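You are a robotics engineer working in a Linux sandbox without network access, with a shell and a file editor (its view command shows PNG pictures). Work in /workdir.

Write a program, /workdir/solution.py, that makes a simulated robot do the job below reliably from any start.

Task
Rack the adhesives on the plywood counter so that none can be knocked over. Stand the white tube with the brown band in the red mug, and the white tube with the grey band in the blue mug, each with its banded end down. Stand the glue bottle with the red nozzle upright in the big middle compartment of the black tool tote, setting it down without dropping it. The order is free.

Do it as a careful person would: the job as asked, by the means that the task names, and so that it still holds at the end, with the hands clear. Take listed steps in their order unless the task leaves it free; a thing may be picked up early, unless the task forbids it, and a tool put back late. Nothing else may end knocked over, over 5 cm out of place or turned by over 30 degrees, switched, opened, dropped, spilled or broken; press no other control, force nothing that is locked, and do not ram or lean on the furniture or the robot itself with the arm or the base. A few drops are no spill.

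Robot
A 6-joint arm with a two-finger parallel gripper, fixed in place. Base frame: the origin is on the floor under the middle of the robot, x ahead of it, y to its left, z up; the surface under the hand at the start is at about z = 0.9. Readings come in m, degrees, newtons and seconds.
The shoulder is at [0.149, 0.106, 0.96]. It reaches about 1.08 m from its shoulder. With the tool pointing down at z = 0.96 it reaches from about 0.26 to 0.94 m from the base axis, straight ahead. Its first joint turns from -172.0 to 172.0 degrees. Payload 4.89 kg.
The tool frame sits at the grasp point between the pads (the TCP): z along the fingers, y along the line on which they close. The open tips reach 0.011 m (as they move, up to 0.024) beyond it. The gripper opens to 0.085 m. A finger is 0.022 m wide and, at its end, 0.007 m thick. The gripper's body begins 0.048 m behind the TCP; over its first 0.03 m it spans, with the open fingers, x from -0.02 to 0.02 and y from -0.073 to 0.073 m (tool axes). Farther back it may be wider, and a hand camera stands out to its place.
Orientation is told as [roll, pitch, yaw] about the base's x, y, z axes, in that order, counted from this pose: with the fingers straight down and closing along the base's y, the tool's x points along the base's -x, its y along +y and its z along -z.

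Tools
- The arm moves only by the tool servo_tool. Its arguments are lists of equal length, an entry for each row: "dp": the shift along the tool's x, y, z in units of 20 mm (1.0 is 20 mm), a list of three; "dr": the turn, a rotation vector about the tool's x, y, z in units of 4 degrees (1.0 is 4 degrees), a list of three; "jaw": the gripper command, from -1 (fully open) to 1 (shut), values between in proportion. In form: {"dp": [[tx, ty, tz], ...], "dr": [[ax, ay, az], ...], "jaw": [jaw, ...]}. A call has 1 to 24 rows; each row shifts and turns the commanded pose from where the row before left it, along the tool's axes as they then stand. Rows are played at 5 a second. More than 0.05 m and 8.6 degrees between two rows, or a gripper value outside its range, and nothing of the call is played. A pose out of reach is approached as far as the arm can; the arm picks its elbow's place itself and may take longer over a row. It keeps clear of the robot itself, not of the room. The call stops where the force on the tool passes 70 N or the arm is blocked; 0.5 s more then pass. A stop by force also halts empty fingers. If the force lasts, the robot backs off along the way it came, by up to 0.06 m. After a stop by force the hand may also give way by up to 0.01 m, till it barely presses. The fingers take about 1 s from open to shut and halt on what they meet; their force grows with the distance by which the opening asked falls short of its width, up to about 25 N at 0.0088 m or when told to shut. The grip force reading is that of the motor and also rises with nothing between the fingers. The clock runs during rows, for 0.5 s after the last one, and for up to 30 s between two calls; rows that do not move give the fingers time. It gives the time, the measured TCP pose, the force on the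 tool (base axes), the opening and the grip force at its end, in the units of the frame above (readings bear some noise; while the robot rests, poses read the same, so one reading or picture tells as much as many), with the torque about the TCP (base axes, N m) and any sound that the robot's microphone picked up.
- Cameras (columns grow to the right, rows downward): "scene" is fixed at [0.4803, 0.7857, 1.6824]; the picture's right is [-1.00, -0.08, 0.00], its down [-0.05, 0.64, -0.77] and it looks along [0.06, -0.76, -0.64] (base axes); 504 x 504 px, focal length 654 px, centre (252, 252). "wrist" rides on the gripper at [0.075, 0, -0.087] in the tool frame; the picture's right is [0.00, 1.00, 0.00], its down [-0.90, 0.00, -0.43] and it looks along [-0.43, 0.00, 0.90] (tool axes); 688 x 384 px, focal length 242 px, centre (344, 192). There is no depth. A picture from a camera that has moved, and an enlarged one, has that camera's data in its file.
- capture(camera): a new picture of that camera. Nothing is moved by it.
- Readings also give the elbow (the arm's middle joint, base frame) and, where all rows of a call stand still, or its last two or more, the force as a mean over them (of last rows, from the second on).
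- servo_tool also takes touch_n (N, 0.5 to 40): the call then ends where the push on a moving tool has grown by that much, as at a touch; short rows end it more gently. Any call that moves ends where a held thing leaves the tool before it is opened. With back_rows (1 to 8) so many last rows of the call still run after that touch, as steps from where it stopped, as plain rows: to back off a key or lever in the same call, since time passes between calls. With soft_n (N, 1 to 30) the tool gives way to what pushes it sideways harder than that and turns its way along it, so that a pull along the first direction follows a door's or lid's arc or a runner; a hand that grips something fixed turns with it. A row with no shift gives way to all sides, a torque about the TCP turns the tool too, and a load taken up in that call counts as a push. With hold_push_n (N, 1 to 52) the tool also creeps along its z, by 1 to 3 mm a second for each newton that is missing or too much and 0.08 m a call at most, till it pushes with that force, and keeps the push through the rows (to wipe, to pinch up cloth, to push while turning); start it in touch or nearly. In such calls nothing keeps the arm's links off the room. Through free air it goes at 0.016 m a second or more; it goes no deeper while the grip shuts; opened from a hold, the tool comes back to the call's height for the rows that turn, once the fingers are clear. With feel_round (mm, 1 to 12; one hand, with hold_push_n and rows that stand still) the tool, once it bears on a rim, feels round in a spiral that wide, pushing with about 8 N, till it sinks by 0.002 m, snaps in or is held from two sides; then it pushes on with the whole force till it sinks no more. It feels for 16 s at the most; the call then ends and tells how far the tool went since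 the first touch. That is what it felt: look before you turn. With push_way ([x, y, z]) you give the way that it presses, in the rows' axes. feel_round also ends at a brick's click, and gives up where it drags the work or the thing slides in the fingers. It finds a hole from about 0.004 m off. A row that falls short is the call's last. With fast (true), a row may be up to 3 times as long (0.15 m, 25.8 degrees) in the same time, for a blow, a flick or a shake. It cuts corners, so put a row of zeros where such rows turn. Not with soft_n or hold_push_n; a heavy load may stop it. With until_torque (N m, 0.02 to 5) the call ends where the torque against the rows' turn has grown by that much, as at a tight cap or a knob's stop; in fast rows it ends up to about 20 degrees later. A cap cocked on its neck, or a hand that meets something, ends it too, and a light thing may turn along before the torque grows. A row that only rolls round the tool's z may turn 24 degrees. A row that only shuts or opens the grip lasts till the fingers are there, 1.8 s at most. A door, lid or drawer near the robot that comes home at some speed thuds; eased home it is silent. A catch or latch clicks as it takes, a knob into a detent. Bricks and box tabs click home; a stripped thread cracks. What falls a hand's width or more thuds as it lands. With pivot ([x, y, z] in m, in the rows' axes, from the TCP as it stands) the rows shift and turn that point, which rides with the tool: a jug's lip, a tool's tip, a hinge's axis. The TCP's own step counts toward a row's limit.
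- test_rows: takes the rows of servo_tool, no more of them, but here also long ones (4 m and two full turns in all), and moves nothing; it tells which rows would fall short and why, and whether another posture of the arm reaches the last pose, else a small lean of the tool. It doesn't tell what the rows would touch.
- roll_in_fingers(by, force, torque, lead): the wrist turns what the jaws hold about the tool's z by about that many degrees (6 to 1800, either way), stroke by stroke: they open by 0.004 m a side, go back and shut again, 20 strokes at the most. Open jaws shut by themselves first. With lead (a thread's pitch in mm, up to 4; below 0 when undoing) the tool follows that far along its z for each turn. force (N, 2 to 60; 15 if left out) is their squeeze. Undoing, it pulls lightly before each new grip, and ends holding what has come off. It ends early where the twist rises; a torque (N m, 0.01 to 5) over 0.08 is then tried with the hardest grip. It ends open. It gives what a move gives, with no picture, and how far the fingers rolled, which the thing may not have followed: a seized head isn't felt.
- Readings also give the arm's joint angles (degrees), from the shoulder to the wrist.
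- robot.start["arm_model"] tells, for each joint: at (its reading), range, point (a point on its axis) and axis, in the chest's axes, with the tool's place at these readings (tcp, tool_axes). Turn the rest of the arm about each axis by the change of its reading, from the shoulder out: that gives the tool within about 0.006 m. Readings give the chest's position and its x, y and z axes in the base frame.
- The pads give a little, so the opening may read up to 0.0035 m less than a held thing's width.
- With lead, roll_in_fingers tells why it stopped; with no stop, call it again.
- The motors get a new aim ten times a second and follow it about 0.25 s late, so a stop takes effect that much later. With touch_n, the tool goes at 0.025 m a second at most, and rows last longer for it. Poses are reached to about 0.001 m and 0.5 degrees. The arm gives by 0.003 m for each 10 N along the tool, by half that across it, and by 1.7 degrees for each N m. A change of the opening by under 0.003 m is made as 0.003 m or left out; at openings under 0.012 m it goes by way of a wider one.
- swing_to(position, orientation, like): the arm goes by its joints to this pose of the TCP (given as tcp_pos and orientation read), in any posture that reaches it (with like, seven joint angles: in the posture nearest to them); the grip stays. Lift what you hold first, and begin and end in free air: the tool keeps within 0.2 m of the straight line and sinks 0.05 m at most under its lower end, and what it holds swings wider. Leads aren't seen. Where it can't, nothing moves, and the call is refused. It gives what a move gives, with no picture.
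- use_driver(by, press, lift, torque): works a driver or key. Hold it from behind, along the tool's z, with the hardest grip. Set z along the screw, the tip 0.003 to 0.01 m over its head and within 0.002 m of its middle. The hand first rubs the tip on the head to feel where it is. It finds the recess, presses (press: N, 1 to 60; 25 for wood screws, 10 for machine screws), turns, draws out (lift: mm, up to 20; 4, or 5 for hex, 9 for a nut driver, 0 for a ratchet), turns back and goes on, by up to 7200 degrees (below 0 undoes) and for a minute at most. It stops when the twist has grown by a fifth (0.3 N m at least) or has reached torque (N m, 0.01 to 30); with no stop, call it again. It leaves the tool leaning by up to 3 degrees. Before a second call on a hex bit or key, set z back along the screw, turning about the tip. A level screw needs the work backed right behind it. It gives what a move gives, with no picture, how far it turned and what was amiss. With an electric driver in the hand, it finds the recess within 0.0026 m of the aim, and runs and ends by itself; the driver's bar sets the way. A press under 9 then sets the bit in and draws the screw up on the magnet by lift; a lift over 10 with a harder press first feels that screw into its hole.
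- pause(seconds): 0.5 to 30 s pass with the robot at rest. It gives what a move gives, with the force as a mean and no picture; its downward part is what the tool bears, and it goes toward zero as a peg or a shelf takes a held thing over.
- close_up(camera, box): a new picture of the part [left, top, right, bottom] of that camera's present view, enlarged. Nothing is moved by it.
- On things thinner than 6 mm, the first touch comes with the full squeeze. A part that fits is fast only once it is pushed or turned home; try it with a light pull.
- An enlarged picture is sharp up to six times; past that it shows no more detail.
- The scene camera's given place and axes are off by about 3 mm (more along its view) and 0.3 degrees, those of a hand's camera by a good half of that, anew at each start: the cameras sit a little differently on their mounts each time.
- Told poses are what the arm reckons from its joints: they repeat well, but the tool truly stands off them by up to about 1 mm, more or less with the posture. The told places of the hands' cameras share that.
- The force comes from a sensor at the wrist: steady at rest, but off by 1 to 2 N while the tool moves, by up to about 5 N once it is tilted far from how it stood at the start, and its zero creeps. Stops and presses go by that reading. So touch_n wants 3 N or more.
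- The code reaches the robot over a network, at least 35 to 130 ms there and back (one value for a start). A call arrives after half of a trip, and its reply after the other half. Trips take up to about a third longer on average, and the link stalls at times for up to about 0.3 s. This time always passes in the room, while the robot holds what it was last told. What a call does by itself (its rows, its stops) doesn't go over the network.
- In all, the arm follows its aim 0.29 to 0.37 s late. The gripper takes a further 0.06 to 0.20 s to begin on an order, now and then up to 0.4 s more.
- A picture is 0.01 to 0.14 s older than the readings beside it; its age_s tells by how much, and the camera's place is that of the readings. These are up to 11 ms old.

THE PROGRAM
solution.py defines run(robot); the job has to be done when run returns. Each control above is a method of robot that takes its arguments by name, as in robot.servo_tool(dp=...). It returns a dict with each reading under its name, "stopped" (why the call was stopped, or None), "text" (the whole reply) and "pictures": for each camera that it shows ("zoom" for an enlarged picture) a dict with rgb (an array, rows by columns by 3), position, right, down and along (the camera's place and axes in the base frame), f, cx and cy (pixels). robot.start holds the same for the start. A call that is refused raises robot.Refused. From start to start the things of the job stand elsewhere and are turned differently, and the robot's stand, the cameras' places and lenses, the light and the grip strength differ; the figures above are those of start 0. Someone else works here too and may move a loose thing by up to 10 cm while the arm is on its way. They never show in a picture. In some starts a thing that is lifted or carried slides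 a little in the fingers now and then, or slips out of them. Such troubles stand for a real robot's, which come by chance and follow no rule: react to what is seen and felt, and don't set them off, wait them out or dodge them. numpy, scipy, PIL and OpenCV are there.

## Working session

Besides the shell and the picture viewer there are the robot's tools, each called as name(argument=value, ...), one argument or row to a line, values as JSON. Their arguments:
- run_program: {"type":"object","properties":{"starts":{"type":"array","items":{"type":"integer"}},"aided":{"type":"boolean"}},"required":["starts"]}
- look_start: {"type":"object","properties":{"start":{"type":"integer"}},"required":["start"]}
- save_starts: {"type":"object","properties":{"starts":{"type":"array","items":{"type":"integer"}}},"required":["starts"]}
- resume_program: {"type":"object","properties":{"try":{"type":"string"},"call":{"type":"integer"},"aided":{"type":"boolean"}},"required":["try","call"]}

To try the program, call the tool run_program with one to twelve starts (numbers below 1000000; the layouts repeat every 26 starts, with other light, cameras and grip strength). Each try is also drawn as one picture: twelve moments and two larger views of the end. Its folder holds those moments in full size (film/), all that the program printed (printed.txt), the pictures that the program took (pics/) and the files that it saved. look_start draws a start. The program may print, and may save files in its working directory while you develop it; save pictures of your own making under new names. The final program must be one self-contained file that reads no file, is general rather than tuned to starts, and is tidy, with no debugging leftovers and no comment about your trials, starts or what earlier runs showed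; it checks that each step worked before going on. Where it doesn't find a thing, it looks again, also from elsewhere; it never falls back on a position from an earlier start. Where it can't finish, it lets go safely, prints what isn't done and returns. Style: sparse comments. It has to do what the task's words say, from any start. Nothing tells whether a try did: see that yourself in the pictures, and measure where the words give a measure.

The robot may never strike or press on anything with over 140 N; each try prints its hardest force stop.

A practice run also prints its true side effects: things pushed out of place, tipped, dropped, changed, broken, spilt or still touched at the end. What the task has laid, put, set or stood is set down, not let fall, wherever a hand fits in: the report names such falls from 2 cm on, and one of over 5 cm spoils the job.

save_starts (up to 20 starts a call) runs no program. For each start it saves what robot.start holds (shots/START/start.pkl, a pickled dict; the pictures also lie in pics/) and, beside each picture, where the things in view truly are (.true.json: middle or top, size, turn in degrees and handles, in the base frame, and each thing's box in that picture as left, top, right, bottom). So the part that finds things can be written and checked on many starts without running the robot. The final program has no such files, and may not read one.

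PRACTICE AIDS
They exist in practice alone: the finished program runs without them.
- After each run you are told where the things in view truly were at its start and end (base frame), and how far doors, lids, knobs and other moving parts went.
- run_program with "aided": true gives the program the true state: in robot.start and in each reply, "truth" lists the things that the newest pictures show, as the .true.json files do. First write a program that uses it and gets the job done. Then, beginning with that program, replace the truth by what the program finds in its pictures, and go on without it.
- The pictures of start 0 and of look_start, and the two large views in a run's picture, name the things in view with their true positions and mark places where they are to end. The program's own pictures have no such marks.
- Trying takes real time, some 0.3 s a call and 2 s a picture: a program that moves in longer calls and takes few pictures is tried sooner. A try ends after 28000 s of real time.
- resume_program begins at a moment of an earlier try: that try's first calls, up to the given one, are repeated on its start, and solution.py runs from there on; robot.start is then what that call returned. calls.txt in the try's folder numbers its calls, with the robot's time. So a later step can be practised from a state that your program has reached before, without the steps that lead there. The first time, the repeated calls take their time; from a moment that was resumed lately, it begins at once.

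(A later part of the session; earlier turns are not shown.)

```bash
cd /workdir; cat src/c_see.py
```

```text
# Coloured zones: colour, from, to, radius at either end.
BANDS = {
    "brown tube": [("brown", 0.007, 0.079, 0.024, 0.024)],
    "grey tube": [("grey", 0.007, 0.079, 0.024, 0.024)],
    "glue bottle": [("blue", 0.02, 0.054, 0.03, 0.03), ("red", 0.151, 0.185, 0.0108, 0.003)],
    "red mug": [("red", 0.005, 0.095, 0.0375, 0.0375)],
    "blue mug": [("blue", 0.005, 0.095, 0.0375, 0.0375)],
}
WHITE_PARTS = {"tube": (0.1, 0.195), "bottle": (0.065, 0.12)}
SEEN = 0.5
WRIST, BOTH = ("wrist",), ("wrist", "scene")


def ramp(value, zero, one):
    return np.clip((value - zero) / (one - zero), 0, 1)


class View:
    """A picture, with its colours taken relative to the counter's."""

    def __init__(self, picture, camera, body, white=1.0, shift=(0, 0)):
        self.camera = camera
        self.f = picture["f"]
        self.centre = np.array([picture["cx"], picture["cy"]]) - 0.5 + shift
        self.rgb = cv2.GaussianBlur((picture["rgb"] / white).astype(np.float32), (0, 0), 0.7)
        self.size = np.array(self.rgb.shape[1::-1])
        self.place(picture["position"], [picture["right"], picture["down"], picture["along"]], body)
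        r, g, b = np.moveaxis(self.rgb, -1, 0)
        light = np.maximum((r + g + b) / 3, 0.15)
        warm, cold = (r - g) / light, (b - g) / light
        plain = ramp(abs(warm) + abs(cold), 0.4, 0.25)
        sunk = light / cv2.morphologyEx(light, cv2.MORPH_CLOSE, np.ones((15, 15)))
        grey = np.maximum(ramp(light, 0.92, 0.7) * ramp(cold - warm, 0.02, 0.08),
                          ramp(sunk, 0.85, 0.72) * ramp(cold - warm, -0.05, 0.01))
        self.maps = {
            "red": ramp(warm + cold, 0.12, 0.7),
            "blue": ramp(cold - warm, 0.2, 0.5) * ramp(light, 0.15, 0.22),
            "brown": ramp(-cold, 0.05, 0.25) * ramp(abs(warm + cold), 0.35, 0.18),
            "grey": grey * ramp(light, 0.25, 0.36) * plain,
            "wood": ramp(light, 0.65, 0.8) * ramp(abs(warm) + abs(cold), 0.16, 0.1),
            "pale": ramp(light, 0.5, 0.7) * plain,
            "black": ramp(light, 0.33, 0.25) * plain,
            "dark": ramp(light, 0.65, 0.4) * ramp(warm - cold, 0.1, 0.0) * ramp(cold - warm, 0.6, 0.4),
        }

    def place(self, position, axes, body):
        """Sets where the camera is, and the robot's balls that may stand in its view."""
        self.position, self.axes = np.array(position, float), np.array(axes, float)
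        apart = norm(body[0] - self.position) > body[1] + 0.015
        self.body = body[0][apart], body[1][apart]

    def project(self, points):
        local = (points - self.position) @ self.axes.T
        return self.centre + self.f * local[..., :2] / np.maximum(local[..., 2:], 1e-3)

    def frames(self, pixels, margin=1):
        return ((pixels >= margin) & (pixels <= self.size - 1 - margin)).all(-1)

    def sample(self, image, pixels):
        pixels = np.clip(pixels, 0, self.size - 1.001)
        u, v = pixels[..., 0].astype(int), pixels[..., 1].astype(int)
        a, b = pixels[..., 0] - u, pixels[..., 1] - v
        if image.ndim == 3:
            a, b = a[..., None], b[..., None]
        return (image[v, u] * (1 - a) + image[v, u + 1] * a) * (1 - b) + \
            (image[v + 1, u] * (1 - a) + image[v + 1, u + 1] * a) * b

    def clear(self, points, things):
        return self.frames(self.project(points)) & in_sight(points, self.position, self.body, things)

    def error(self, point):
        """How far off the camera's mounting may put a point."""
        distance = norm(point - self.position)
        return 0.001 + 0.003 * distance if self.camera == "wrist" else 0.002 + 0.003 * distance


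def in_sight(points, eye, body, things):
    """Whether the line from each point to the eye is free of the robot and the things."""
    balls = [body] + [t.balls() for t in things if t.kind != "tote"]
    centres, radii = np.concatenate([c for c, _ in balls]) - eye, np.concatenate([r for _, r in balls])
    rays, lengths = unit(points - eye), norm(points - eye)
    along = rays @ centres.T
    hit = (along > 0) & (along < lengths[..., None]) & ((centres ** 2).sum(-1) - along ** 2 < radii ** 2)
    free = ~hit.any(-1)
    for tote in (t for t in things if t.kind == "tote"):
        middle = tote.foot + 0.13 * UP - eye
        near = free & ((middle ** 2).sum() - (rays @ middle) ** 2 < 0.26 ** 2)
        steps = np.minimum(np.arange(0.015, 0.55, 0.016), lengths[near][:, None])
        free[near] = tote.distance(points[near][:, None] - steps[..., None] * rays[near][:, None]).min(-1) > 0.003
    return free


def counter_colour(views, spots):
    colours = np.concatenate([v.sample(v.rgb, v.project(spots))[v.clear(spots, [])] for v in views])
    light = colours.mean(1)
    colours = colours[light > 0.7 * np.percentile(light, 95)]
    return np.median(colours[colours.mean(1) >= np.percentile(colours.mean(1), 30)], 0)


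def counter_outline(views, centre):
    """The counter's corners, anticlockwise: a rectangle round the largest patch that has its colour."""
    spots = grid(centre, 1.2, 0.02)
    shown = np.array([view.clear(spots, []) for view in views])
    wood = np.array([view.sample(view.maps["wood"], view.project(spots)) for view in views])
    cells = ((wood * shown).sum(0) > 0.4 * shown.sum(0) + 0.1).reshape(121, 121).astype(np.uint8)
    labels = cv2.connectedComponents(cv2.morphologyEx(cells, cv2.MORPH_OPEN, np.ones((5, 5))))[1].ravel()
    patch = spots[labels == 1 + np.argmax(np.bincount(labels, minlength=2)[1:])]
    return cv2.convexHull(cv2.boxPoints(cv2.minAreaRect(patch[:, :2].astype(np.float32))))[:, 0]


def on_surface(eye, feet, axes, rows):
    """Points (height, radius, angle) on round things, the angle counted from the side facing the eye."""
    feet, axes = feet[..., None, :], axes[..., None, :]
    front = eye - feet
    front = unit(front - (front * axes).sum(-1, keepdims=True) * axes)
    height, radius, angle = (column[:, None] for column in np.asarray(rows).T)
    return feet + height * axes + radius * (np.cos(angle) * front + np.sin(angle) * np.cross(axes, front))


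def band_probes(band):
    """Places on a band, and places just off it."""
    _, lo, hi, r0, r1 = band
    levels = [(lo + t * (hi - lo), r0 + t * (r1 - r0)) for t in (0.2, 0.5, 0.8)]
    angles = rad([-48, -22, 0, 22, 48])
    inside = [(h, r, a) for h, r in levels for a in (angles if r0 > 0.02 else angles[1:4])]
    outside = [(h, r + 0.008, a) for h, r in levels for a in rad([-90, 90])]
    outside += [(h, r, a) for h, r in ((lo - 0.014, r0 + 0.004), (hi + 0.014, r1 - 0.003)) for a in angles[::2]]
    return inside, outside


def match(name, feet, axes, views, things):
    """How well each placing fits the pictures (0 to 1), and how much of it they show."""
    total, weight = np.zeros(len(feet)), np.zeros(len(feet))
    for view in views:
        distance = norm(view.position - feet)
        across = norm(np.cross(view.position - feet, axes))
        white = 1.0
        if KINDS[name] in WHITE_PARTS:
            rows = [(h, 0.02, 0) for h in np.linspace(*WHITE_PARTS[KINDS[name]], 4)]
            points = on_surface(view.position, feet, axes, rows)
            pale = view.sample(view.maps["pale"], view.project(points))
            white = 1 - 0.8 * ((1 - pale) * view.clear(points, things)).mean(-1)
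        for band in BANDS[name]:
            colour, lo, hi, radius, _ = band
            inside, outside = band_probes(band)
            points = on_surface(view.position, feet, axes, inside + outside)
            pixels, count = view.project(points), len(inside)
            value = view.sample(view.maps[colour], pixels)
            shown = view.clear(points, things) * (1 - view.sample(view.maps["black"], pixels))
            means = [(value * shown)[:, part].sum(-1) / np.maximum(shown[:, part].sum(-1), 0.5)
                     for part in (slice(count), slice(count, None))]
            thickness = (hi - lo) * view.f * np.maximum(across - radius, 0) / distance ** 2
            share = shown[:, :count].mean(-1) * ramp(thickness, 1, 7) * min(radius / 0.02, 1)
            total += share * (means[0] - means[1]) * white
            weight += share
    return total / (weight + 0.1), weight


def placings(name, centres, yaws):
    """Feet and axes for a thing whose first band is at each of the centres: upright, or lying along each yaw."""
    if yaws is None:
        return centres, np.tile(UP, (len(centres), 1))
    _, lo, hi, radius, _ = BANDS[name][0]
    axes = np.tile(heading(yaws), (len(centres), 1))
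    return np.repeat(centres, len(yaws), 0) + radius * UP - (lo + hi) / 2 * axes, axes


def centre_of(thing):
    """The place on the counter under a thing's first band."""
    _, lo, hi, _, _ = BANDS[thing.name][0]
    return np.append((thing.foot + (lo + hi) / 2 * thing.axis)[:2], COUNTER)


def grid(centre, reach, step):
    offsets = np.arange(-reach, reach + step / 2, step)
    return np.array(centre) + [(x, y, 0) for x in offsets for y in offsets]


def strength(score, weight):
    return score * (1 - 0.4 / (1 + weight))


def best_placing(name, feet, axes, views, things):
    parts = [match(name, feet[k:k + 500], axes[k:k + 500], views, things) for k in range(0, len(feet), 500)]
    scores, weights = np.concatenate(parts, 1)
    k = np.argmax(strength(scores, weights))
    return Thing(name, feet[k], axes[k]), scores[k], weights[k]


def polish(thing, views, things, reach=0.012):
    """The best placing close to a given one."""
    if thing.upright:
        feet, axes = placings(thing.name, grid(thing.foot, reach, 0.003), None)
    else:
        yaws = np.arctan2(thing.axis[1], thing.axis[0]) + rad(np.arange(-12, 13, 4))
        feet, axes = placings(thing.name, grid(centre_of(thing), reach, 0.004), yaws)
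    return best_placing(thing.name, feet, axes, views, things)


def search(name, centres, views, things, lying=False):
    """The best placing of a thing at any of the centres, with its match and how much of it shows."""
    colour, lo, hi, radius, _ = BANDS[name][0]
    middles = centres + (radius if lying else (lo + hi) / 2) * UP
    likely = np.zeros(len(centres), bool)
    for view in views:
        pixels = view.project(middles + (not lying) * radius * unit((view.position - middles) * [1, 1, 0]))
        likely |= view.frames(pixels) & (view.sample(view.maps[colour], pixels) > 0.6)
        if KINDS[name] == "bottle" and not lying:
            pixels = view.project(centres + 0.16 * UP)
            likely |= view.frames(pixels) & (view.sample(view.maps["red"], pixels) > 0.3)
    for thing in things:
        if HOMES.get(thing.name) != name:
            likely &= thing.distance(middles) > 0.6 * radius
    if not likely.any():
        return None, 0.0, 0.0
    feet, axes = placings(name, centres[likely], rad(np.arange(0, 360, 20)) if lying else None)
    if lying:
        rough = np.concatenate([match(name, feet[k:k + 2000], axes[k:k + 2000], views, [])[0]
                                for k in range(0, len(feet), 2000)])
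        keep = np.argsort(-rough)[:1500]
        feet, axes = feet[keep], axes[keep]
    return polish(best_placing(name, feet, axes, views, things)[0], views, things)


def band_outline(thing, view, band):
    """Points round the part of a band that the camera sees, and their outward directions in the picture."""
    _, lo, hi, r0, r1 = band
    across = norm(np.cross(view.position - thing.foot, thing.axis))
    if across < 1.15 * r0:
        return np.zeros((0, 3)), np.zeros((0, 2))
    rise = (view.position - thing.foot) @ thing.axis - lo
    edge = np.arccos(np.clip((r0 + (r1 - r0) * rise / (hi - lo)) / across, -0.95, 0.95))
    corners = np.array([(lo, r0, -edge), (lo, r0, edge), (hi, r1, edge), (hi, r1, -edge)])
    shares = np.linspace(0.08, 0.92, 12 if r0 > 0.02 else 4)[:, None, None]
    spans = np.roll(corners, -1, 0) - corners
    points, onward = (on_surface(view.position, thing.foot, thing.axis, (corners + t * spans).reshape(-1, 3))
                      for t in (shares, shares + 0.01))
    tangents = unit(view.project(onward) - view.project(points))
    return points, tangents[:, ::-1] * [-1, 1]


def box_corners(lo, hi):
    return np.array(list(itertools.product(*zip(lo, hi))))


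def tote_parts():
    boxes = [((-0.128, -0.091, 0), (0.172, 0.091, 0.121)), ((-0.169, -0.06, 0.005), (-0.125, 0.06, 0.1)),
             ((-0.11, 0.085, 0.005), (0.15, 0.129, 0.099)), ((-0.11, -0.13, 0.005), (0.158, -0.085, 0.118)),
             ((0.068, -0.055, 0.238), (0.096, 0.055, 0.266))]
    gables = [np.array([(x, side * y, z) for x, z in GABLE * 0.99 for y in (0.08, 0.09)]) for side in (1, -1)]
    return [box_corners(lo, hi) for lo, hi in boxes] + gables


TOTE_PARTS = tote_parts()


def tote_mask(tote, view, scale=1):
    mask = np.zeros(view.size[::-1] // scale, np.uint8)
    axes = turn_z(tote.yaw)
    for part in TOTE_PARTS:
        points = tote.foot + part @ axes.T
        if ((points - view.position) @ view.axes[2]).min() > 0.02:
            pixels = (view.project(points) + 0.5) / scale - 0.5
            cv2.fillConvexPoly(mask, cv2.convexHull((8 * pixels).astype(np.int32)), 1, shift=3)
    return mask


def tote_outline(tote, view):
    """Points on those edges of the tote that bound it in the picture, and their outward directions."""
    ends = [(a, b) for part in TOTE_PARTS[:4] for a, b in itertools.combinations(part, 2) if (a != b).sum() == 1]
    ends += [(a, b) for part in TOTE_PARTS[5:] for a, b in zip(part, np.roll(part, 2, 0))]
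    rows = [(a + (b - a) * t, b - a) for a, b in ends for t in np.arange(0.01, norm(b - a) - 0.008, 0.012) / norm(b - a)]
    points, ways = np.swapaxes(rows, 0, 1) @ turn_z(tote.yaw).T
    points = points + tote.foot
    pixels = view.project(points)
    normals = unit(view.project(points + 0.01 * ways) - pixels)[:, ::-1] * [-1, 1]
    mask = tote_mask(tote, view).astype(np.float32)
    ahead, behind = (view.sample(mask, pixels + s * 1.8 * normals) for s in (1, -1))
    keep = abs(ahead - behind) > 0.7
    return points[keep], (normals * np.sign(behind - ahead)[:, None])[keep]


def tote_match(tote, views, things):
    """How much darker the tote's outline is inside than outside (0 to 1), and how much of it shows."""
    total = weight = 0.0
    for view in views:
        points, normals = tote_outline(tote, view)
        pixels, shown = view.project(points), view.clear(points, things)
        step = normals * (1.5 + 0.008 * view.f / norm(points - view.position))[:, None]
        inner, outer = (view.sample(view.maps["dark"], pixels + s * step) for s in (-1, 1))
        total, weight = total + (inner - outer)[shown].sum() / 80, weight + shown.sum() / 80
    return total / (weight + 0.1), weight


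def darkest_spot(centres, views):
    """The centre that looks most like the tote's: dark, with pale counter around."""
    probes = np.array([(x, y, z) for x in (-0.07, 0, 0.07) for y in (-0.07, 0, 0.07) for z in (0.02, 0.1)])
    ring = 0.24 * heading(rad(np.arange(0, 360, 20)))
    means = []
    for offsets, colour in ((probes, "dark"), (ring, "pale")):
        points = centres[:, None] + offsets
        shown = np.array([view.clear(points, []) for view in views])
        values = np.array([view.sample(view.maps[colour], view.project(points)) for view in views])
        means.append((values * shown).sum((0, 2)) / (shown.sum((0, 2)) + 0.3 * len(offsets)))
    return centres[np.argmax(means[0] * np.minimum(means[1], 0.4))]


def search_tote(seed, yaws, views, things):
    """The placing of the tote that covers most of the dark near the seed, its match and how much of it shows."""
    darkness = []
    for view in views:
        size = tuple(view.size // 3)
        dark = cv2.resize(view.maps["dark"][:size[1] * 3, :size[0] * 3], size, interpolation=cv2.INTER_AREA) - 0.5
        for centres, radii in [view.body] + [thing.balls() for thing in things]:
            for centre, radius in zip(centres, radii):
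                depth = (centre - view.position) @ view.axes[2]
                if depth > 0.02 and norm(centre - view.position) < 2.5 * depth:
                    u, v = view.project(centre) / 3
                    cv2.circle(dark, (int(u), int(v)), int(radius * view.f / depth / 3) + 2, 0, -1)
        darkness.append(dark * norm(view.position - seed) ** 2 / view.f ** 2)

    def cover(state):
        tote = Thing("tote", np.array([state[0], state[1], COUNTER]), yaw=state[2])
        return sum(float((tote_mask(tote, view, 3) * dark).sum()) for view, dark in zip(views, darkness))

    def climb(state, steps):
        for step in steps:
            moves = np.vstack([np.zeros(3), np.diag([step, step, 5 * step]), -np.diag([step, step, 5 * step])])
            for _ in range(6):
                k = np.argmax([cover(state + move) for move in moves])
                if k == 0:
                    break
                state = state + moves[k]
        return state

    starts = [climb(np.array([seed[0], seed[1], yaw]), [0.03]) for yaw in yaws]
    x, y, yaw = max((climb(s, [0.015, 0.006]) for s in sorted(starts, key=cover)[-3:]), key=cover)
    tote = fit_on_counter(Thing("tote", np.array([x, y, COUNTER]), yaw=wrap(yaw)), views, things)
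    return (tote, *tote_match(tote, views, things))


def rate(thing, views, things):
    """How well a thing's place fits the pictures, and how much of it they show."""
    if thing.kind == "tote":
        return tote_match(thing, views, things)
    scores, weights = match(thing.name, thing.foot[None], thing.axis[None], views, things)
    return scores[0], weights[0]


def edges(thing, view, things, reach):
    """Outline points of a thing, how far out along their normals the picture has its edges, and how surely."""
    if thing.kind == "tote":
        outlines = [("dark", *tote_outline(thing, view))]
    else:
        outlines = [(band[0], *band_outline(thing, view, band)) for band in BANDS[thing.name]]
    found = []
    for colour, points, normals in outlines:
        keep = view.clear(points, things) & view.frames(view.project(points), 4)
        points, normals = points[keep], normals[keep]
        span = int(np.clip(2 * reach * view.f / norm(thing.foot - view.position), 5, 30))
        offsets = np.arange(-span - 4, span + 5) / 2
        pixels = view.project(points)[:, None] + offsets[:, None] * normals[:, None]
        rgb, member = view.sample(view.rgb, pixels), view.sample(view.maps[colour], pixels)
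        change = norm(rgb[:, 6:-2] - rgb[:, 2:-6])
        strength = change * member[:, :-8] * (1 - 0.9 * member[:, 8:])
        offsets = offsets[4:-4]
        peak = np.argmax(strength * (1 - 0.3 * abs(offsets) / offsets[-1]), 1)
        close = abs(offsets - offsets[peak][:, None]) <= 1.6
        top = np.maximum(change - 0.7 * (change * close).max(1, keepdims=True), 0) * close + 1e-9
        sure = ramp(strength[np.arange(len(peak)), peak], 0.03, 0.2)
        found.append((points, normals, (top * offsets).sum(1) / top.sum(1), sure))
    return [np.concatenate(column) for column in zip(*found)]


def fit(thing, views, things, ways, spreads, pivot=None, spin=UP, prior=None):
    """Moves a thing along the ways and about spin till its outline lies on the pictures' edges.

    spreads tell how far it is likely to be from the prior: one for each way, and one for the turn.
    Each picture may also be shifted a little, as its camera's place isn't known exactly.
    """
    pivot = thing.foot if pivot is None else pivot
    ways, free = np.array(ways, float), len(spreads)
    stiffness = np.diag(np.append(spreads, np.repeat([view.error(thing.foot) for view in views], 2)) ** -2.0)
    moved = np.zeros(len(stiffness))
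    if prior:
        moved[:free - 1] = ways @ (thing.foot - prior.foot)
    for reach in (0.012, 0.008, 0.005, 0.005):
        rows, misses, weights = [], [], []
        for k, view in enumerate(views):
            points, normals, offsets, sure = edges(thing, view, things, reach)
            motions = [np.tile(way, (len(points), 1)) for way in ways] + [np.cross(spin, points - pivot)]
            metres = (points - view.position) @ view.axes[2] / view.f
            slopes = [((view.project(points + 1e-4 * m) - view.project(points)) * normals).sum(-1) for m in motions]
            row = np.zeros((len(points), len(moved)))
            row[:, :free] = np.transpose(slopes) * 1e4 * metres[:, None]
            row[:, free + 2 * k:free + 2 * k + 2] = normals
            rows.append(row)
            misses.append(offsets * metres)
            weights.append(sure / ((0.005 if thing.kind == "tote" else 0.0006) + metres) ** 2)
        rows, misses, weights = np.concatenate(rows), np.concatenate(misses), np.concatenate(weights)
        step = np.zeros(len(moved))
        for scale in (0.006, 0.003, 0.002, 0.0012, 0.0012):
            robust = weights / (1 + ((misses - rows @ step) / scale) ** 2)
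            step = np.linalg.solve(rows.T * robust @ rows + stiffness, rows.T * robust @ misses - stiffness @ moved)
        moved[:free] += step[:free]
        shift, angle = step[:free - 1] @ ways, step[free - 1]
        turn = Rotation.from_rotvec(angle * spin).as_matrix()
        thing = replace(thing, foot=pivot + turn @ (thing.foot - pivot) + shift, axis=turn @ thing.axis)
        if thing.kind == "tote":
            thing.yaw += angle
        pivot = pivot + shift
    return thing


def fit_on_counter(thing, views, things, prior=None):
    spread = 0.004 if prior else 0.05
    turn = 1e-6 if thing.upright and thing.kind != "tote" else 0.2
    if prior and thing.kind == "tote":
        spread, turn = 0.002, 0.005
    return fit(thing, views, things, np.eye(3)[:2], [spread, spread, turn], prior=prior)


def handle_yaw(mug, views, things):
    yaws = rad(np.arange(0, 360, 10))
    loop = np.array([(0.055, 0.08), (0.068, 0.068), (0.072, 0.052), (0.066, 0.035), (0.053, 0.024)])
    points = mug.foot + heading(yaws)[:, None] * loop[:, :1] + loop[:, 1:] * UP
    total = np.zeros(len(yaws))
    for view in views:
        value = view.sample(view.maps[BANDS[mug.name][0][0]], view.project(points)) - 0.5
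        towards = unit(view.position - points)
        lines = points[..., None, :] + towards[..., None, :] * np.arange(-0.12, 0.12, 0.01)[:, None]
        beside = Thing(mug.name, mug.foot).distance(lines)
        total += (value * view.clear(points, things) * (beside.min(-1) > 0)).sum(-1)
    return yaws[np.argmax(total)]


def picture_shift(view, things):
    """The shift in pixels that lays the outlines of known things on a picture's edges."""
    parts = [edges(t, view, [o for o in things if o is not t], 0.012)[1:] for t in things]
    normals, offsets, sure = (np.concatenate(column) for column in zip(*parts))
    shift = np.zeros(2)
    for scale in (4, 2, 1, 1):
        weights = sure / (1 + ((offsets - normals @ shift) / scale) ** 2)
        shift = np.linalg.solve(normals.T * weights @ normals + 2 * np.eye(2), normals.T * weights @ offsets)
    return shift


def fit_in_hand(held, tcp, closing, views, things):
    """Where a thing is that may have slid or swung between the pads, with its match and how much of it shows."""
    across = np.cross(closing, held.axis)
    swings, slides = np.array(list(itertools.product(rad(np.arange(-30, 31, 2)), np.arange(-0.04, 0.02, 0.005)))).T
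    turns = Rotation.from_rotvec(swings[:, None] * closing)
    feet, axes = tcp + turns.apply(held.foot - tcp + slides[:, None] * held.axis), turns.apply(held.axis)
    scores, weights = match(held.name, feet, axes, views, [])
    k = np.argmax(strength(scores, weights) - 0.5 * abs(swings) - 4 * abs(slides))
    found = Thing(held.name, feet[k], axes[k])
    for _ in range(2):
        found = fit(found, views, things, [across, found.axis], [0.001, 0.03, 0.1], pivot=tcp, spin=closing)
    return found, scores[k], weights[k]
```

```bash
cd /workdir; cat src/d_hand.py src/e_watch.py
```

```text
class Hand:
    """Moves the tool and keeps the newest readings. A move gives the reason why it stopped, or None."""

    def __init__(self, robot):
        self.robot = robot
        self.reading = robot.start
        self.jaw = -1.0

    @property
    def axes(self):
        turn = Rotation.from_euler("xyz", self.reading["orientation"], degrees=True).as_matrix()
        return turn @ np.diag([-1.0, 1.0, -1.0])

    @property
    def pose(self):
        x, y, z = self.reading["tcp_pos"]
        axes, bearing = self.axes, np.arctan2(y, x)
        yaw = bearing + wrap(np.arctan2(-axes[0, 1], axes[1, 1]) - bearing)
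        return np.array([x, y, z, yaw, np.arctan2(-axes[2, 0], -axes[2, 2])])

    @property
    def width(self):
        return self.reading["grip_width"]

    def play(self, poses, **options):
        for first in range(0, len(poses), 24):
            at, axes, dp, dr = self.pose[:3], self.axes, [], []
            for pose in poses[first:first + 24]:
                shift = (pose[:3] - at) @ axes
                turn = Rotation.from_matrix(axes.T @ tool_axes(pose)).as_rotvec(degrees=True)
                share = 1 / max(1, norm(shift) / 0.045, norm(turn) / 8)
                dp.append((share * shift / 0.02).tolist())
                dr.append((share * turn / 4).tolist())
                at, axes = at + share * axes @ shift, axes @ Rotation.from_rotvec(rad(share * turn)).as_matrix()
            self.reading = self.robot.servo_tool(dp=dp, dr=dr, jaw=[self.jaw] * len(dp), **options)
            if self.reading["stopped"]:
                return self.reading["stopped"]
            if norm((self.pose - pose) * [1, 1, 1, 0.2, 0.2]) > 0.025:
                return "the arm fell short"
        return None

    def glide(self, goal, step=0.03):
        """A straight move that starts and ends softly."""
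        start = self.pose
        rows = max(norm(goal[:3] - start[:3]) / step, norm(goal[3:] - start[3:]) / rad(6))
        parts = int(rows / 20) + 1
        count = int(np.ceil(rows / parts)) + 3
        speed = np.minimum(np.minimum(np.arange(1, count + 1), np.arange(count, 0, -1)), 3.0)
        share = np.cumsum(speed)[:, None] / speed.sum()
        stops = between(start, goal, parts + 1)
        for a, b in zip(stops, stops[1:]):
            why = self.play(a + (b - a) * share)
            if why:
                return why
        return None

    def settle(self, goal):
        for _ in range(2):
            error = goal - self.pose
            if norm(error[:3]) < 0.0012 and norm(error[3:]) < rad(0.5):
                break
            why = self.play([goal, goal])
            if why:
                return why
        return None

    def feel(self, goal, step):
        """A straight move that ends at a touch."""
        start = self.pose
        count = int(np.ceil(norm(goal[:3] - start[:3]) / step))
        return self.play(between(start, goal, max(count, 1) + 1)[1:], touch_n=4)

    def grip(self, opening):
        self.jaw = float(np.clip(1 - 2 * opening / OPEN, -1, 1))
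        self.reading = self.robot.servo_tool(dp=[[0, 0, 0]], dr=[[0, 0, 0]], jaw=[self.jaw])

    def rest(self, seconds):
        self.reading = self.robot.pause(seconds=seconds)


def apart(a, b):
    """How far a thing has moved between two estimates, its turn included."""
    turn = abs(wrap(a.yaw - b.yaw)) if a.kind == "tote" else norm(a.axis - b.axis)
    return norm(a.foot - b.foot) + 0.1 * turn


class Watch:
    """Takes the pictures and keeps track of where the things are."""

    def __init__(self, robot, hand, arm):
        self.robot, self.hand, self.arm = robot, hand, arm
        self.world = {}
        self.racked, self.displaced = set(), set()
        self.held = None
        self.decoys = []
        self.counter = None
        self.white = {"wrist": 1.0, "scene": 1.0}
        self.shift = {"wrist": np.zeros(2), "scene": np.zeros(2)}
        picture = robot.start["pictures"]["wrist"]
        self.blank = View({**picture, "rgb": np.ones(picture["rgb"].shape)}, "wrist", self.body(hand.pose))
        self.mount = (self.blank.position - hand.pose[:3]) @ hand.axes, self.blank.axes @ hand.axes

    def body(self, pose):
        return self.arm.bulk(pose, self.hand.width)[1:]

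    def others(self, name):
        return [thing for thing in self.world.values() if thing.name != name]

    def spots(self, step, centre=None, reach=1.2):
        """Places on the counter where something could be."""
        spots = grid(np.append(self.arm.base[:2], COUNTER) if centre is None else centre, reach, step)
        spots = spots[norm(spots[:, :2] - self.arm.base[:2]) < 1.2]
        for decoy in self.decoys:
            spots = spots[norm(spots - decoy) > 0.03]
        sides = np.roll(self.counter, -1, 0) - self.counter
        return spots[((spots[:, None, :2] - self.counter) * sides[:, ::-1] * [-1, 1]).sum(-1).min(-1) > 0]

    def shoot(self, cameras=BOTH):
        body = self.body(self.hand.pose)
        return [(self.robot.capture(camera=camera)["pictures"][camera], camera, body) for camera in cameras]

    def views(self, shots):
        return [View(*shot, self.white[shot[1]], self.shift[shot[1]]) for shot in shots]

    def look(self, cameras=BOTH):
        return self.views(self.shoot(cameras))

    def shows(self, thing, pose, load=None):
        """How much of a thing the hand's camera would see from a pose."""
        axes = tool_axes(pose)
        self.blank.place(pose[:3] + axes @ self.mount[0], self.mount[1] @ axes.T, self.body(pose))
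        things = [t for t in self.others(thing.name) if t.name != self.held]
        return rate(thing, [self.blank], things + ([carried(load, pose)] if load else []))[1]

    def survey(self, shots):
        """Finds whatever has no known place in pictures from several stations."""
        ahead = np.array([0.65, -0.05, COUNTER])
        if self.counter is None:
            views = self.views(shots)
            self.white = {c: counter_colour([v for v in views if v.camera == c], grid(ahead, 0.33, 0.015)) for c in BOTH}
        views = self.views(shots)
        close = [view for view in views if view.camera == "wrist"]
        if self.counter is None:
            self.counter = counter_outline(close, ahead)
        missing = [name for name in reversed(KINDS) if name not in self.world]
        for name in missing:
            self.find(name, views)
        for name in missing:
            if name in self.world:
                self.note(fit_on_counter(self.world[name], close, self.others(name)), close)
        if not self.shift["scene"].any() and len(self.world) > 3:
            for _ in range(2):
                scene = self.views([shot for shot in shots if shot[1] == "scene"][-1:])[0]
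                self.shift["scene"] += picture_shift(scene, list(self.world.values()))

    def find(self, name, views):
        others = self.others(name)
        if name == "tote":
            found = [search_tote(darkest_spot(self.spots(0.03), views), rad(np.arange(0, 360, 45)), views, others)]
        else:
            found = [search(name, self.spots(0.01), views, others)]
            if name in HOMES and strength(*found[0][1:]) < 0.7:
                found.append(search(name, self.spots(0.015), views, others, lying=True))
        thing, score, weight = max(found, key=lambda result: strength(*result[1:]))
        if thing and strength(score, weight) > (0.47 if thing.upright else 0.58):
            self.note(fit_on_counter(thing, views, others), views)

    def note(self, thing, views=None):
        """Notes a thing's place; what is racked in it goes along."""
        old = self.world.get(thing.name)
        if thing.kind == "mug" and views:
            thing.yaw = handle_yaw(thing, views, self.others(thing.name))
        self.world[thing.name] = thing
        for name in self.racked:
            if HOMES[name] == thing.name and old:
                turn = turn_z(thing.yaw - old.yaw) if thing.kind == "tote" else np.eye(3)
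                self.world[name] = Thing(name, thing.foot + turn @ (self.world[name].foot - old.foot))

    def forget(self, name):
        """Gives up a thing's place, and that of what is racked in it."""
        for lost in [name] + [other for other in self.racked if HOMES[other] == name]:
            self.world.pop(lost, None)
            self.racked.discard(lost)

    def follow(self, name, views, refine):
        """Updates one thing. True if the pictures show it, False if it is gone, None if they can't tell."""
        old, others = self.world[name], self.others(name)
        if name == "tote":
            score, weight = rate(old, views, others)
            found, better, shown = None, 0, 0
            if weight > 0.3 and (score < 0.65 or refine):
                found, better, shown = search_tote(old.foot, [old.yaw], views, others)
        else:
            _, score, weight = polish(old, views, others, 0.006)
            found, better, shown = search(name, self.spots(0.01, centre_of(old), 0.12), views, others, not old.upright)
        empty = weight > 0.6 and score < 0.35
        least = SEEN if empty or name == "tote" else 0.72
        if shown > 0.6 and better > max(score + 0.12, least) and apart(found, old) > 0.008:
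            self.note(fit_on_counter(found, views, others), views)
            self.displaced.add(name)
            return True
        if weight > 0.3 and score > 0.4:
            if refine:
                self.note(fit_on_counter(old, views, others, None if name in self.displaced else old))
            return True
        return False if empty else None

    def track(self, views, target=None):
        """Follows all loose things, and tells what follow tells of the target."""
        names = [name for name in self.world if name not in self.racked and name != self.held]
        return {name: self.follow(name, views, name == target) for name in names}.get(target)

    def out_of_home(self, name, views):
        """Whether the pictures show that a racked thing doesn't stand where it was left."""
        thing, others = self.world[name], self.others(name)
        if thing.kind == "bottle":
            _, score, weight = polish(thing, views, others)
            return weight > 0.4 and score < 0.3
        spots = self.spots(0.015, centre_of(thing), 0.24)
        return any(strength(*search(name, spots, views, others, lying)[1:]) > 0.68 for lying in (False, True))
```

```bash
cd /workdir; cat src/f_job.py dev/hook.py
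```

```text
# Two rounds of places to look from: bearing, distance from the arm's base, height and tilt.
STATIONS = [
    [(30, 0.42, 1.42, 0), (8, 0.45, 1.42, 22), (-10, 0.36, 1.42, -8), (-30, 0.45, 1.42, 22), (-50, 0.44, 1.4, 0)],
    [(-58, 0.5, 1.33, 15), (-35, 0.58, 1.33, 15), (-10, 0.6, 1.33, 15), (15, 0.55, 1.35, 10), (20, 0.38, 1.33, -10)],
]
TRIES = 6


class Trouble(Exception):
    """A step didn't work; the job goes on from a fresh look."""


class Job:
    def __init__(self, robot):
        self.hand = Hand(robot)
        self.arm = Arm(robot.start)
        self.planner = Planner(self.arm)
        self.watch = Watch(robot, self.hand, self.arm)
        self.world, self.racked = self.watch.world, self.watch.racked
        self.load = self.bias = None
        self.places = {}
        self.tries = dict.fromkeys(HOMES, 0)

    def station(self, bearing, distance, height, tilt):
        return np.r_[self.arm.base[:2] + distance * heading(rad(bearing))[:2], height, rad(bearing), rad(tilt)]

    def obstacles(self):
        return self.watch.others(self.watch.held)

    def after(self, why=None):
        """Checks the outcome of a move."""
        if self.load:
            self.world[self.load.name] = carried(self.load, self.hand.pose)
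            if self.hand.width < 0.01:
                raise Trouble(f"the {self.load.name} slipped out")
        if why:
            raise Trouble(why)

    def glide(self, goal, step=0.03):
        self.after(self.hand.glide(goal, step))

    def travel(self, goal):
        way = self.planner.route(self.hand.pose, goal, self.obstacles(), self.hand.width, self.load)
        if way is None:
            raise Trouble("there is no clear way")
        for pose in way:
            self.glide(pose)
        self.after(self.hand.settle(goal))

    def survey(self):
        """Looks for what has no known place, and from other stations for what is then still missing."""
        for stations in STATIONS:
            if len(self.world) == len(KINDS):
                break
            shots = []
            for k, station in enumerate(stations):
                self.travel(self.station(*station))
                shots += self.watch.shoot(BOTH if k in (1, 4) else WRIST)
            self.watch.survey(shots)
        for name, thing in self.world.items():
            self.places.setdefault(name, thing.foot)

    def lookout(self, thing):
        """A pose near a thing from which the hand's camera sees it well."""
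        bearing = self.planner.bearing(thing.foot)
        tilt = lean_of(self.load) if self.load else 0
        poses = np.array([np.r_[thing.foot - back * heading(yaw) + side * heading(yaw + np.pi / 2) + up * UP, yaw, tilt]
                          for yaw in bearing + rad([0, -35, 35, -70, 70]) for back in (0, 0.1, 0.2, 0.32)
                          for side in (-0.12, 0, 0.12) for up in (0.34, 0.46)])
        poses = poses[self.arm.clearance(poses, self.obstacles(), self.hand.width, self.load) > 0.04]
        if not len(poses):
            raise Trouble(f"there is no view of the {thing.name}")
        effort = norm((poses - self.hand.pose) * [1, 1, 1, 0.15, 0]) + norm(poses[:, :3] - thing.foot)
        return poses[np.argmax([min(self.watch.shows(thing, pose, self.load), 1) for pose in poses] - 0.4 * effort)]

    def check(self, target=None, cameras=BOTH):
        """Looks at the target and the load; tells whether the target shows, and how far anything has moved."""
        before = dict(self.world)
        views = self.watch.look(cameras)
        if self.load:
            self.sense_load(views)
        seen = self.watch.track(views, target)
        return seen, max(apart(self.world[name], thing) for name, thing in before.items())

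    def find_again(self, name):
        self.travel(self.lookout(self.world[name]))
        if not self.check(name)[0]:
            self.watch.forget(name)
            raise Trouble(f"the {name} isn't where it was")
        self.watch.displaced.discard(name)

    def seen_load(self, views):
        """The load as the pictures have it, in the tool frame, or None."""
        pose, axes = self.hand.pose, tool_axes(self.hand.pose)
        thing, score, weight = fit_in_hand(carried(self.load, pose), pose[:3], axes[:, 1], views, self.obstacles())
        if score > SEEN and weight > 0.5:
            return Thing(thing.name, (thing.foot - pose[:3]) @ axes, thing.axis @ axes)
        return None

    def sense_load(self, views):
        seen = self.seen_load(views)
        if seen:
            load = Thing(seen.name, seen.foot - self.bias[0], unit(seen.axis - self.bias[1]))
            if apart(load, self.load) > 0.007:
                self.load = load
                self.after()

    def take(self, name):
        """Picks a thing up, and tells whether this grip gets it home."""
        wary = True
        for _ in range(6):
            cost, load, leg, direct = self.planner.move_for(name, self.world)
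            if cost >= 50:
                raise Trouble(f"there is no way to take the {name}")
            self.travel(backed(leg.pose, BACK_OFF))
            seen, there = self.close_in(name, load, leg, wary)
            if there:
                break
            if not seen:
                before = self.world[name]
                self.find_again(name)
                wary = apart(self.world[name], before) > 0.012
        else:
            raise Trouble(f"the {name} doesn't stay put")

        self.hand.grip(0)
        if abs(self.hand.width + 0.001 - 2 * SHAPES[load.kind][0][2]) > 0.005:
            if self.hand.width < 0.01 and not seen:
                self.watch.decoys.append(centre_of(self.world[name]))
            self.watch.forget(name)
            raise Trouble(f"the grip missed the {name}")
        pose = self.hand.pose
        foot = (self.world[name].foot - pose[:3]) @ tool_axes(pose) * [1, 0, 1]
        self.load, self.watch.held = Thing(name, foot, load.axis), name
        seen = self.seen_load(self.watch.look()) or self.load
        self.bias = seen.foot - foot, seen.axis - load.axis
        self.glide(shifted(pose, 0.025 * UP - 0.008 * heading(self.planner.bearing(pose))), 0.01)
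        return direct

    def close_in(self, name, load, leg, wary):
        """Brings the open fingers round a thing by stages; tells whether it shows, and whether they got there."""
        for distance in (BACK_OFF, 0.055, 0):
            if distance < BACK_OFF:
                self.glide(backed(leg.pose, distance), 0.02)
                self.after(self.hand.settle(backed(leg.pose, distance)))
            seen, change = self.check(name, BOTH if distance == BACK_OFF else WRIST)
            if change > 0.012 or wary and (seen is False or seen is None and distance == BACK_OFF):
                self.glide(backed(leg.pose, BACK_OFF), 0.02)
                return seen, False
            leg = self.planner.take(self.world[name], load, self.world, near=leg.pose[3])
        self.after(self.hand.settle(leg.pose))
        return seen, True

    def lower(self, leg, tolerance):
        """Lowers the load till it touches; tells whether that was at the right height."""
        for height, step in ((0.015, 0.005), (-0.015, 0.002)):
            touch = self.hand.feel(shifted(leg.pose, height * UP), step)
            self.after()
            if touch:
                return self.hand.pose[2] - leg.pose[2] < tolerance
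        return False

    def release(self, opening=OPEN):
        self.hand.grip(opening)
        self.load = self.watch.held = None
        self.glide(backed(self.hand.pose, BACK_OFF), 0.02)
        if opening < OPEN:
            self.hand.grip(OPEN)

    def rack(self):
        """Sets the load down in its mug or in the tote."""
        name, home = self.load.name, HOMES[self.load.name]
        near, misses, wary = None, 0, True
        for _ in range(8):
            leg = self.planner.to_home(self.load, self.world, near)
            if leg.cost >= 50 or misses == 3:
                break
            if home in self.watch.displaced or self.watch.shows(self.world[home], leg.clear, self.load) < 0.3:
                self.find_again(home)
                leg = self.planner.to_home(self.load, self.world, near)
            self.travel(leg.clear)
            near = leg.clear[3]
            seen, change = self.check(home)
            if seen is False and wary:
                self.watch.displaced.add(home)
                wary = False
            if home in self.watch.displaced or change > 0.012:
                continue
            leg = self.planner.to_home(self.load, self.world, near)
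            self.travel(leg.clear)
            before = self.world[home]
            if self.lower(leg, 0.008 + 0.004 * misses):
                seen = self.watch.track(self.watch.look(), home)
                if (seen is not False or not wary) and apart(self.world[home], before) < 0.015:
                    self.racked.add(name)
                    self.release(TOTE_OPENING if home == "tote" else OPEN)
                    return
            misses += 1
            self.watch.displaced.add(home)
            self.glide(shifted(leg.clear, 0.02 * UP), 0.02)
        raise Trouble(f"the {name} doesn't go into the {home}")

    def set_aside(self):
        """Leaves the load on free counter, between places where things have stood."""
        pairs = itertools.combinations_with_replacement(self.places.values(), 2)
        spots = np.array([a + t * (b - a) for a, b in pairs for t in (0.33, 0.67)])
        for attempt in range(4):
            leg = self.planner.to_counter(self.load, self.world, spots, lying=abs(lean_of(self.load)) > rad(80))
            self.travel(leg.clear)
            if self.check()[1] < 0.005 or attempt == 3:
                if self.lower(leg, 0.012) or attempt == 3:
                    break
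                self.glide(leg.clear, 0.02)
        self.release()

    def verify(self, names):
        views = self.watch.look()
        self.watch.track(views)
        for name in [name for name in names if self.watch.out_of_home(name, views)]:
            self.watch.forget(name)

    def recover(self):
        """Ends with an empty, open hand in free air."""
        if self.load and self.hand.width >= 0.01:
            self.set_aside()
        elif self.load:
            self.watch.forget(self.load.name)
            self.release()
            self.hand.rest(2)
        elif self.hand.width < OPEN - 0.005:
            self.release()

    def step(self):
        """Racks one thing, or checks the finished work; tells whether there may be more to do."""
        self.survey()
        todo = [name for name, home in HOMES.items()
                if {name, home} <= self.world.keys() - self.racked and self.tries[name] < TRIES]
        if not todo:
            racked = set(self.racked)
            self.travel(self.station(*STATIONS[0][1]))
            self.verify(racked)
            return self.racked != racked
        name = self.planner.order(todo, self.world)[0][0]
        self.tries[name] += 1
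        if self.take(name):
            self.rack()
            self.verify([name])
        else:
            self.set_aside()
        return True

    def work(self):
        self.glide(np.r_[self.hand.pose[:2], 1.38, self.hand.pose[3:]])
        for _ in range(TRIES * len(HOMES)):
            try:
                if not self.step():
                    break
            except Trouble as trouble:
                print(f"Starting over: {trouble}.")
                self.recover()


def run(robot):
    job = Job(robot)
    job.work()
    for name, home in HOMES.items():
        print(f"The {name} is {'' if name in job.racked else 'NOT '}in the {home}.")


# ---- development only ----
import pickle, builtins, traceback, time as _t
np.set_printoptions(precision=4, suppress=True, linewidth=170)
LOG = open('log.txt', 'w'); REC = []; JOB = []; N = []
def log(*a):
    LOG.write('%6.1f ' % (JOB[0].hand.reading['clock'] if JOB else 0) + ' '.join(map(str, a)) + '\n'); LOG.flush()
def print(*a):
    log(*a); t = ' '.join(map(str, a))
    if not t.startswith('The ') or 'NOT' in t: N.append(1); len(N) < 14 and builtins.print('%.0f' % JOB[0].hand.reading['clock'], t[:150])
def wrap_(cls, name, after):
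    f = getattr(cls, name)
    def g(self, *a, **k):
        pre = dict(JOB[0].world) if JOB else None; ld = JOB[0].load if JOB else None
        r = f(self, *a, **k); after(self, a, r, pre, ld); return r
    setattr(cls, name, g)
def show(t): return '%s %s%s%s' % (t.name, t.foot, '' if t.upright else ' lying %.0f' % np.degrees(np.arctan2(t.axis[1], t.axis[0])), '' if t.yaw is None else ' yaw %.1f' % np.degrees(t.yaw))
def pose_(p): return '%s %s' % (p[:3], np.degrees(p[3:]).round(1))
wrap_(Job, '__init__', lambda s, a, r, w, l: JOB.append(s))
def _shot(s, a, r, w, l):
    j = JOB[0]
    REC.append(dict(t=j.hand.reading['clock'], pics={c: p for p, c, _ in r}, pose=j.hand.pose, width=j.hand.width, white=dict(s.white), shift=s.shift['scene'].copy(),
                    world={n: (t.foot, t.axis, t.yaw) for n, t in j.world.items()}, racked=set(j.racked), load=j.load and (j.load.name, j.load.foot, j.load.axis)))
    log('  shot', len(REC) - 1, [c for _, c, _ in r], pose_(j.hand.pose))
wrap_(Watch, 'shoot', _shot)
wrap_(Watch, 'survey', lambda s, a, r, w, l: [log('  survey', show(t)) for t in s.world.values()])
def _follow(s, a, r, w, l):
    d = apart(s.world[a[0]], w[a[0]])
    if d > 0.008: print('MOVED %.3f' % d, show(s.world[a[0]]))
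    elif a[2] or r is False: log('    follow', r, '%.4f' % d, show(s.world[a[0]]))
wrap_(Watch, 'follow', _follow)
def _sense(s, a, r, w, l):
    if s.load is not l: print('SLID', s.load.name, (s.load.foot - l.foot) * 1000, 'lean %.1f' % np.degrees(lean_of(s.load)))
wrap_(Job, 'sense_load', _sense)
wrap_(Job, 'seen_load', lambda s, a, r, w, l: log('    seen_load', r and ((r.foot - l.foot) * 1000, round(float(np.degrees(lean_of(r) - lean_of(l))), 1))))
def _play(s, a, r, w, l):
    d = s.reading
    if r: log('    stop', pose_(s.pose), d['grip_width'], d['wrist_force'], r[:120])
    snd = [x for x in d['text'].split('\n') if 'sound' in x or 'heard' in x or 'thud' in x]
    if snd: print('SOUND', snd)
wrap_(Hand, 'play', _play)
wrap_(Hand, 'grip', lambda s, a, r, w, l: log('  grip', a, s.width, s.reading['grasp_force']))
wrap_(Job, 'lower', lambda s, a, r, w, l: (log if r else print)('  lower', r, 'dz %.4f gap %.4f' % (s.hand.pose[2] - a[0].pose[2], a[0].gap), pose_(s.hand.pose)))
wrap_(Job, 'take', lambda s, a, r, w, l: log('took', a[0], r, 'lean %.0f' % np.degrees(lean_of(s.load))))
wrap_(Job, 'lookout', lambda s, a, r, w, l: print('lookout', a[0].name))
wrap_(Job, 'set_aside', lambda s, a, r, w, l: print('set aside', l.name))
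wrap_(Watch, 'out_of_home', lambda s, a, r, w, l: (print if r else log)('out_of_home', a[0], r))
_run = run
def run(robot):
    try: _run(robot)
    except Exception: print(traceback.format_exc()[-150:]); log(traceback.format_exc())
    pickle.dump(REC, open('rec.pkl', 'wb'))
```

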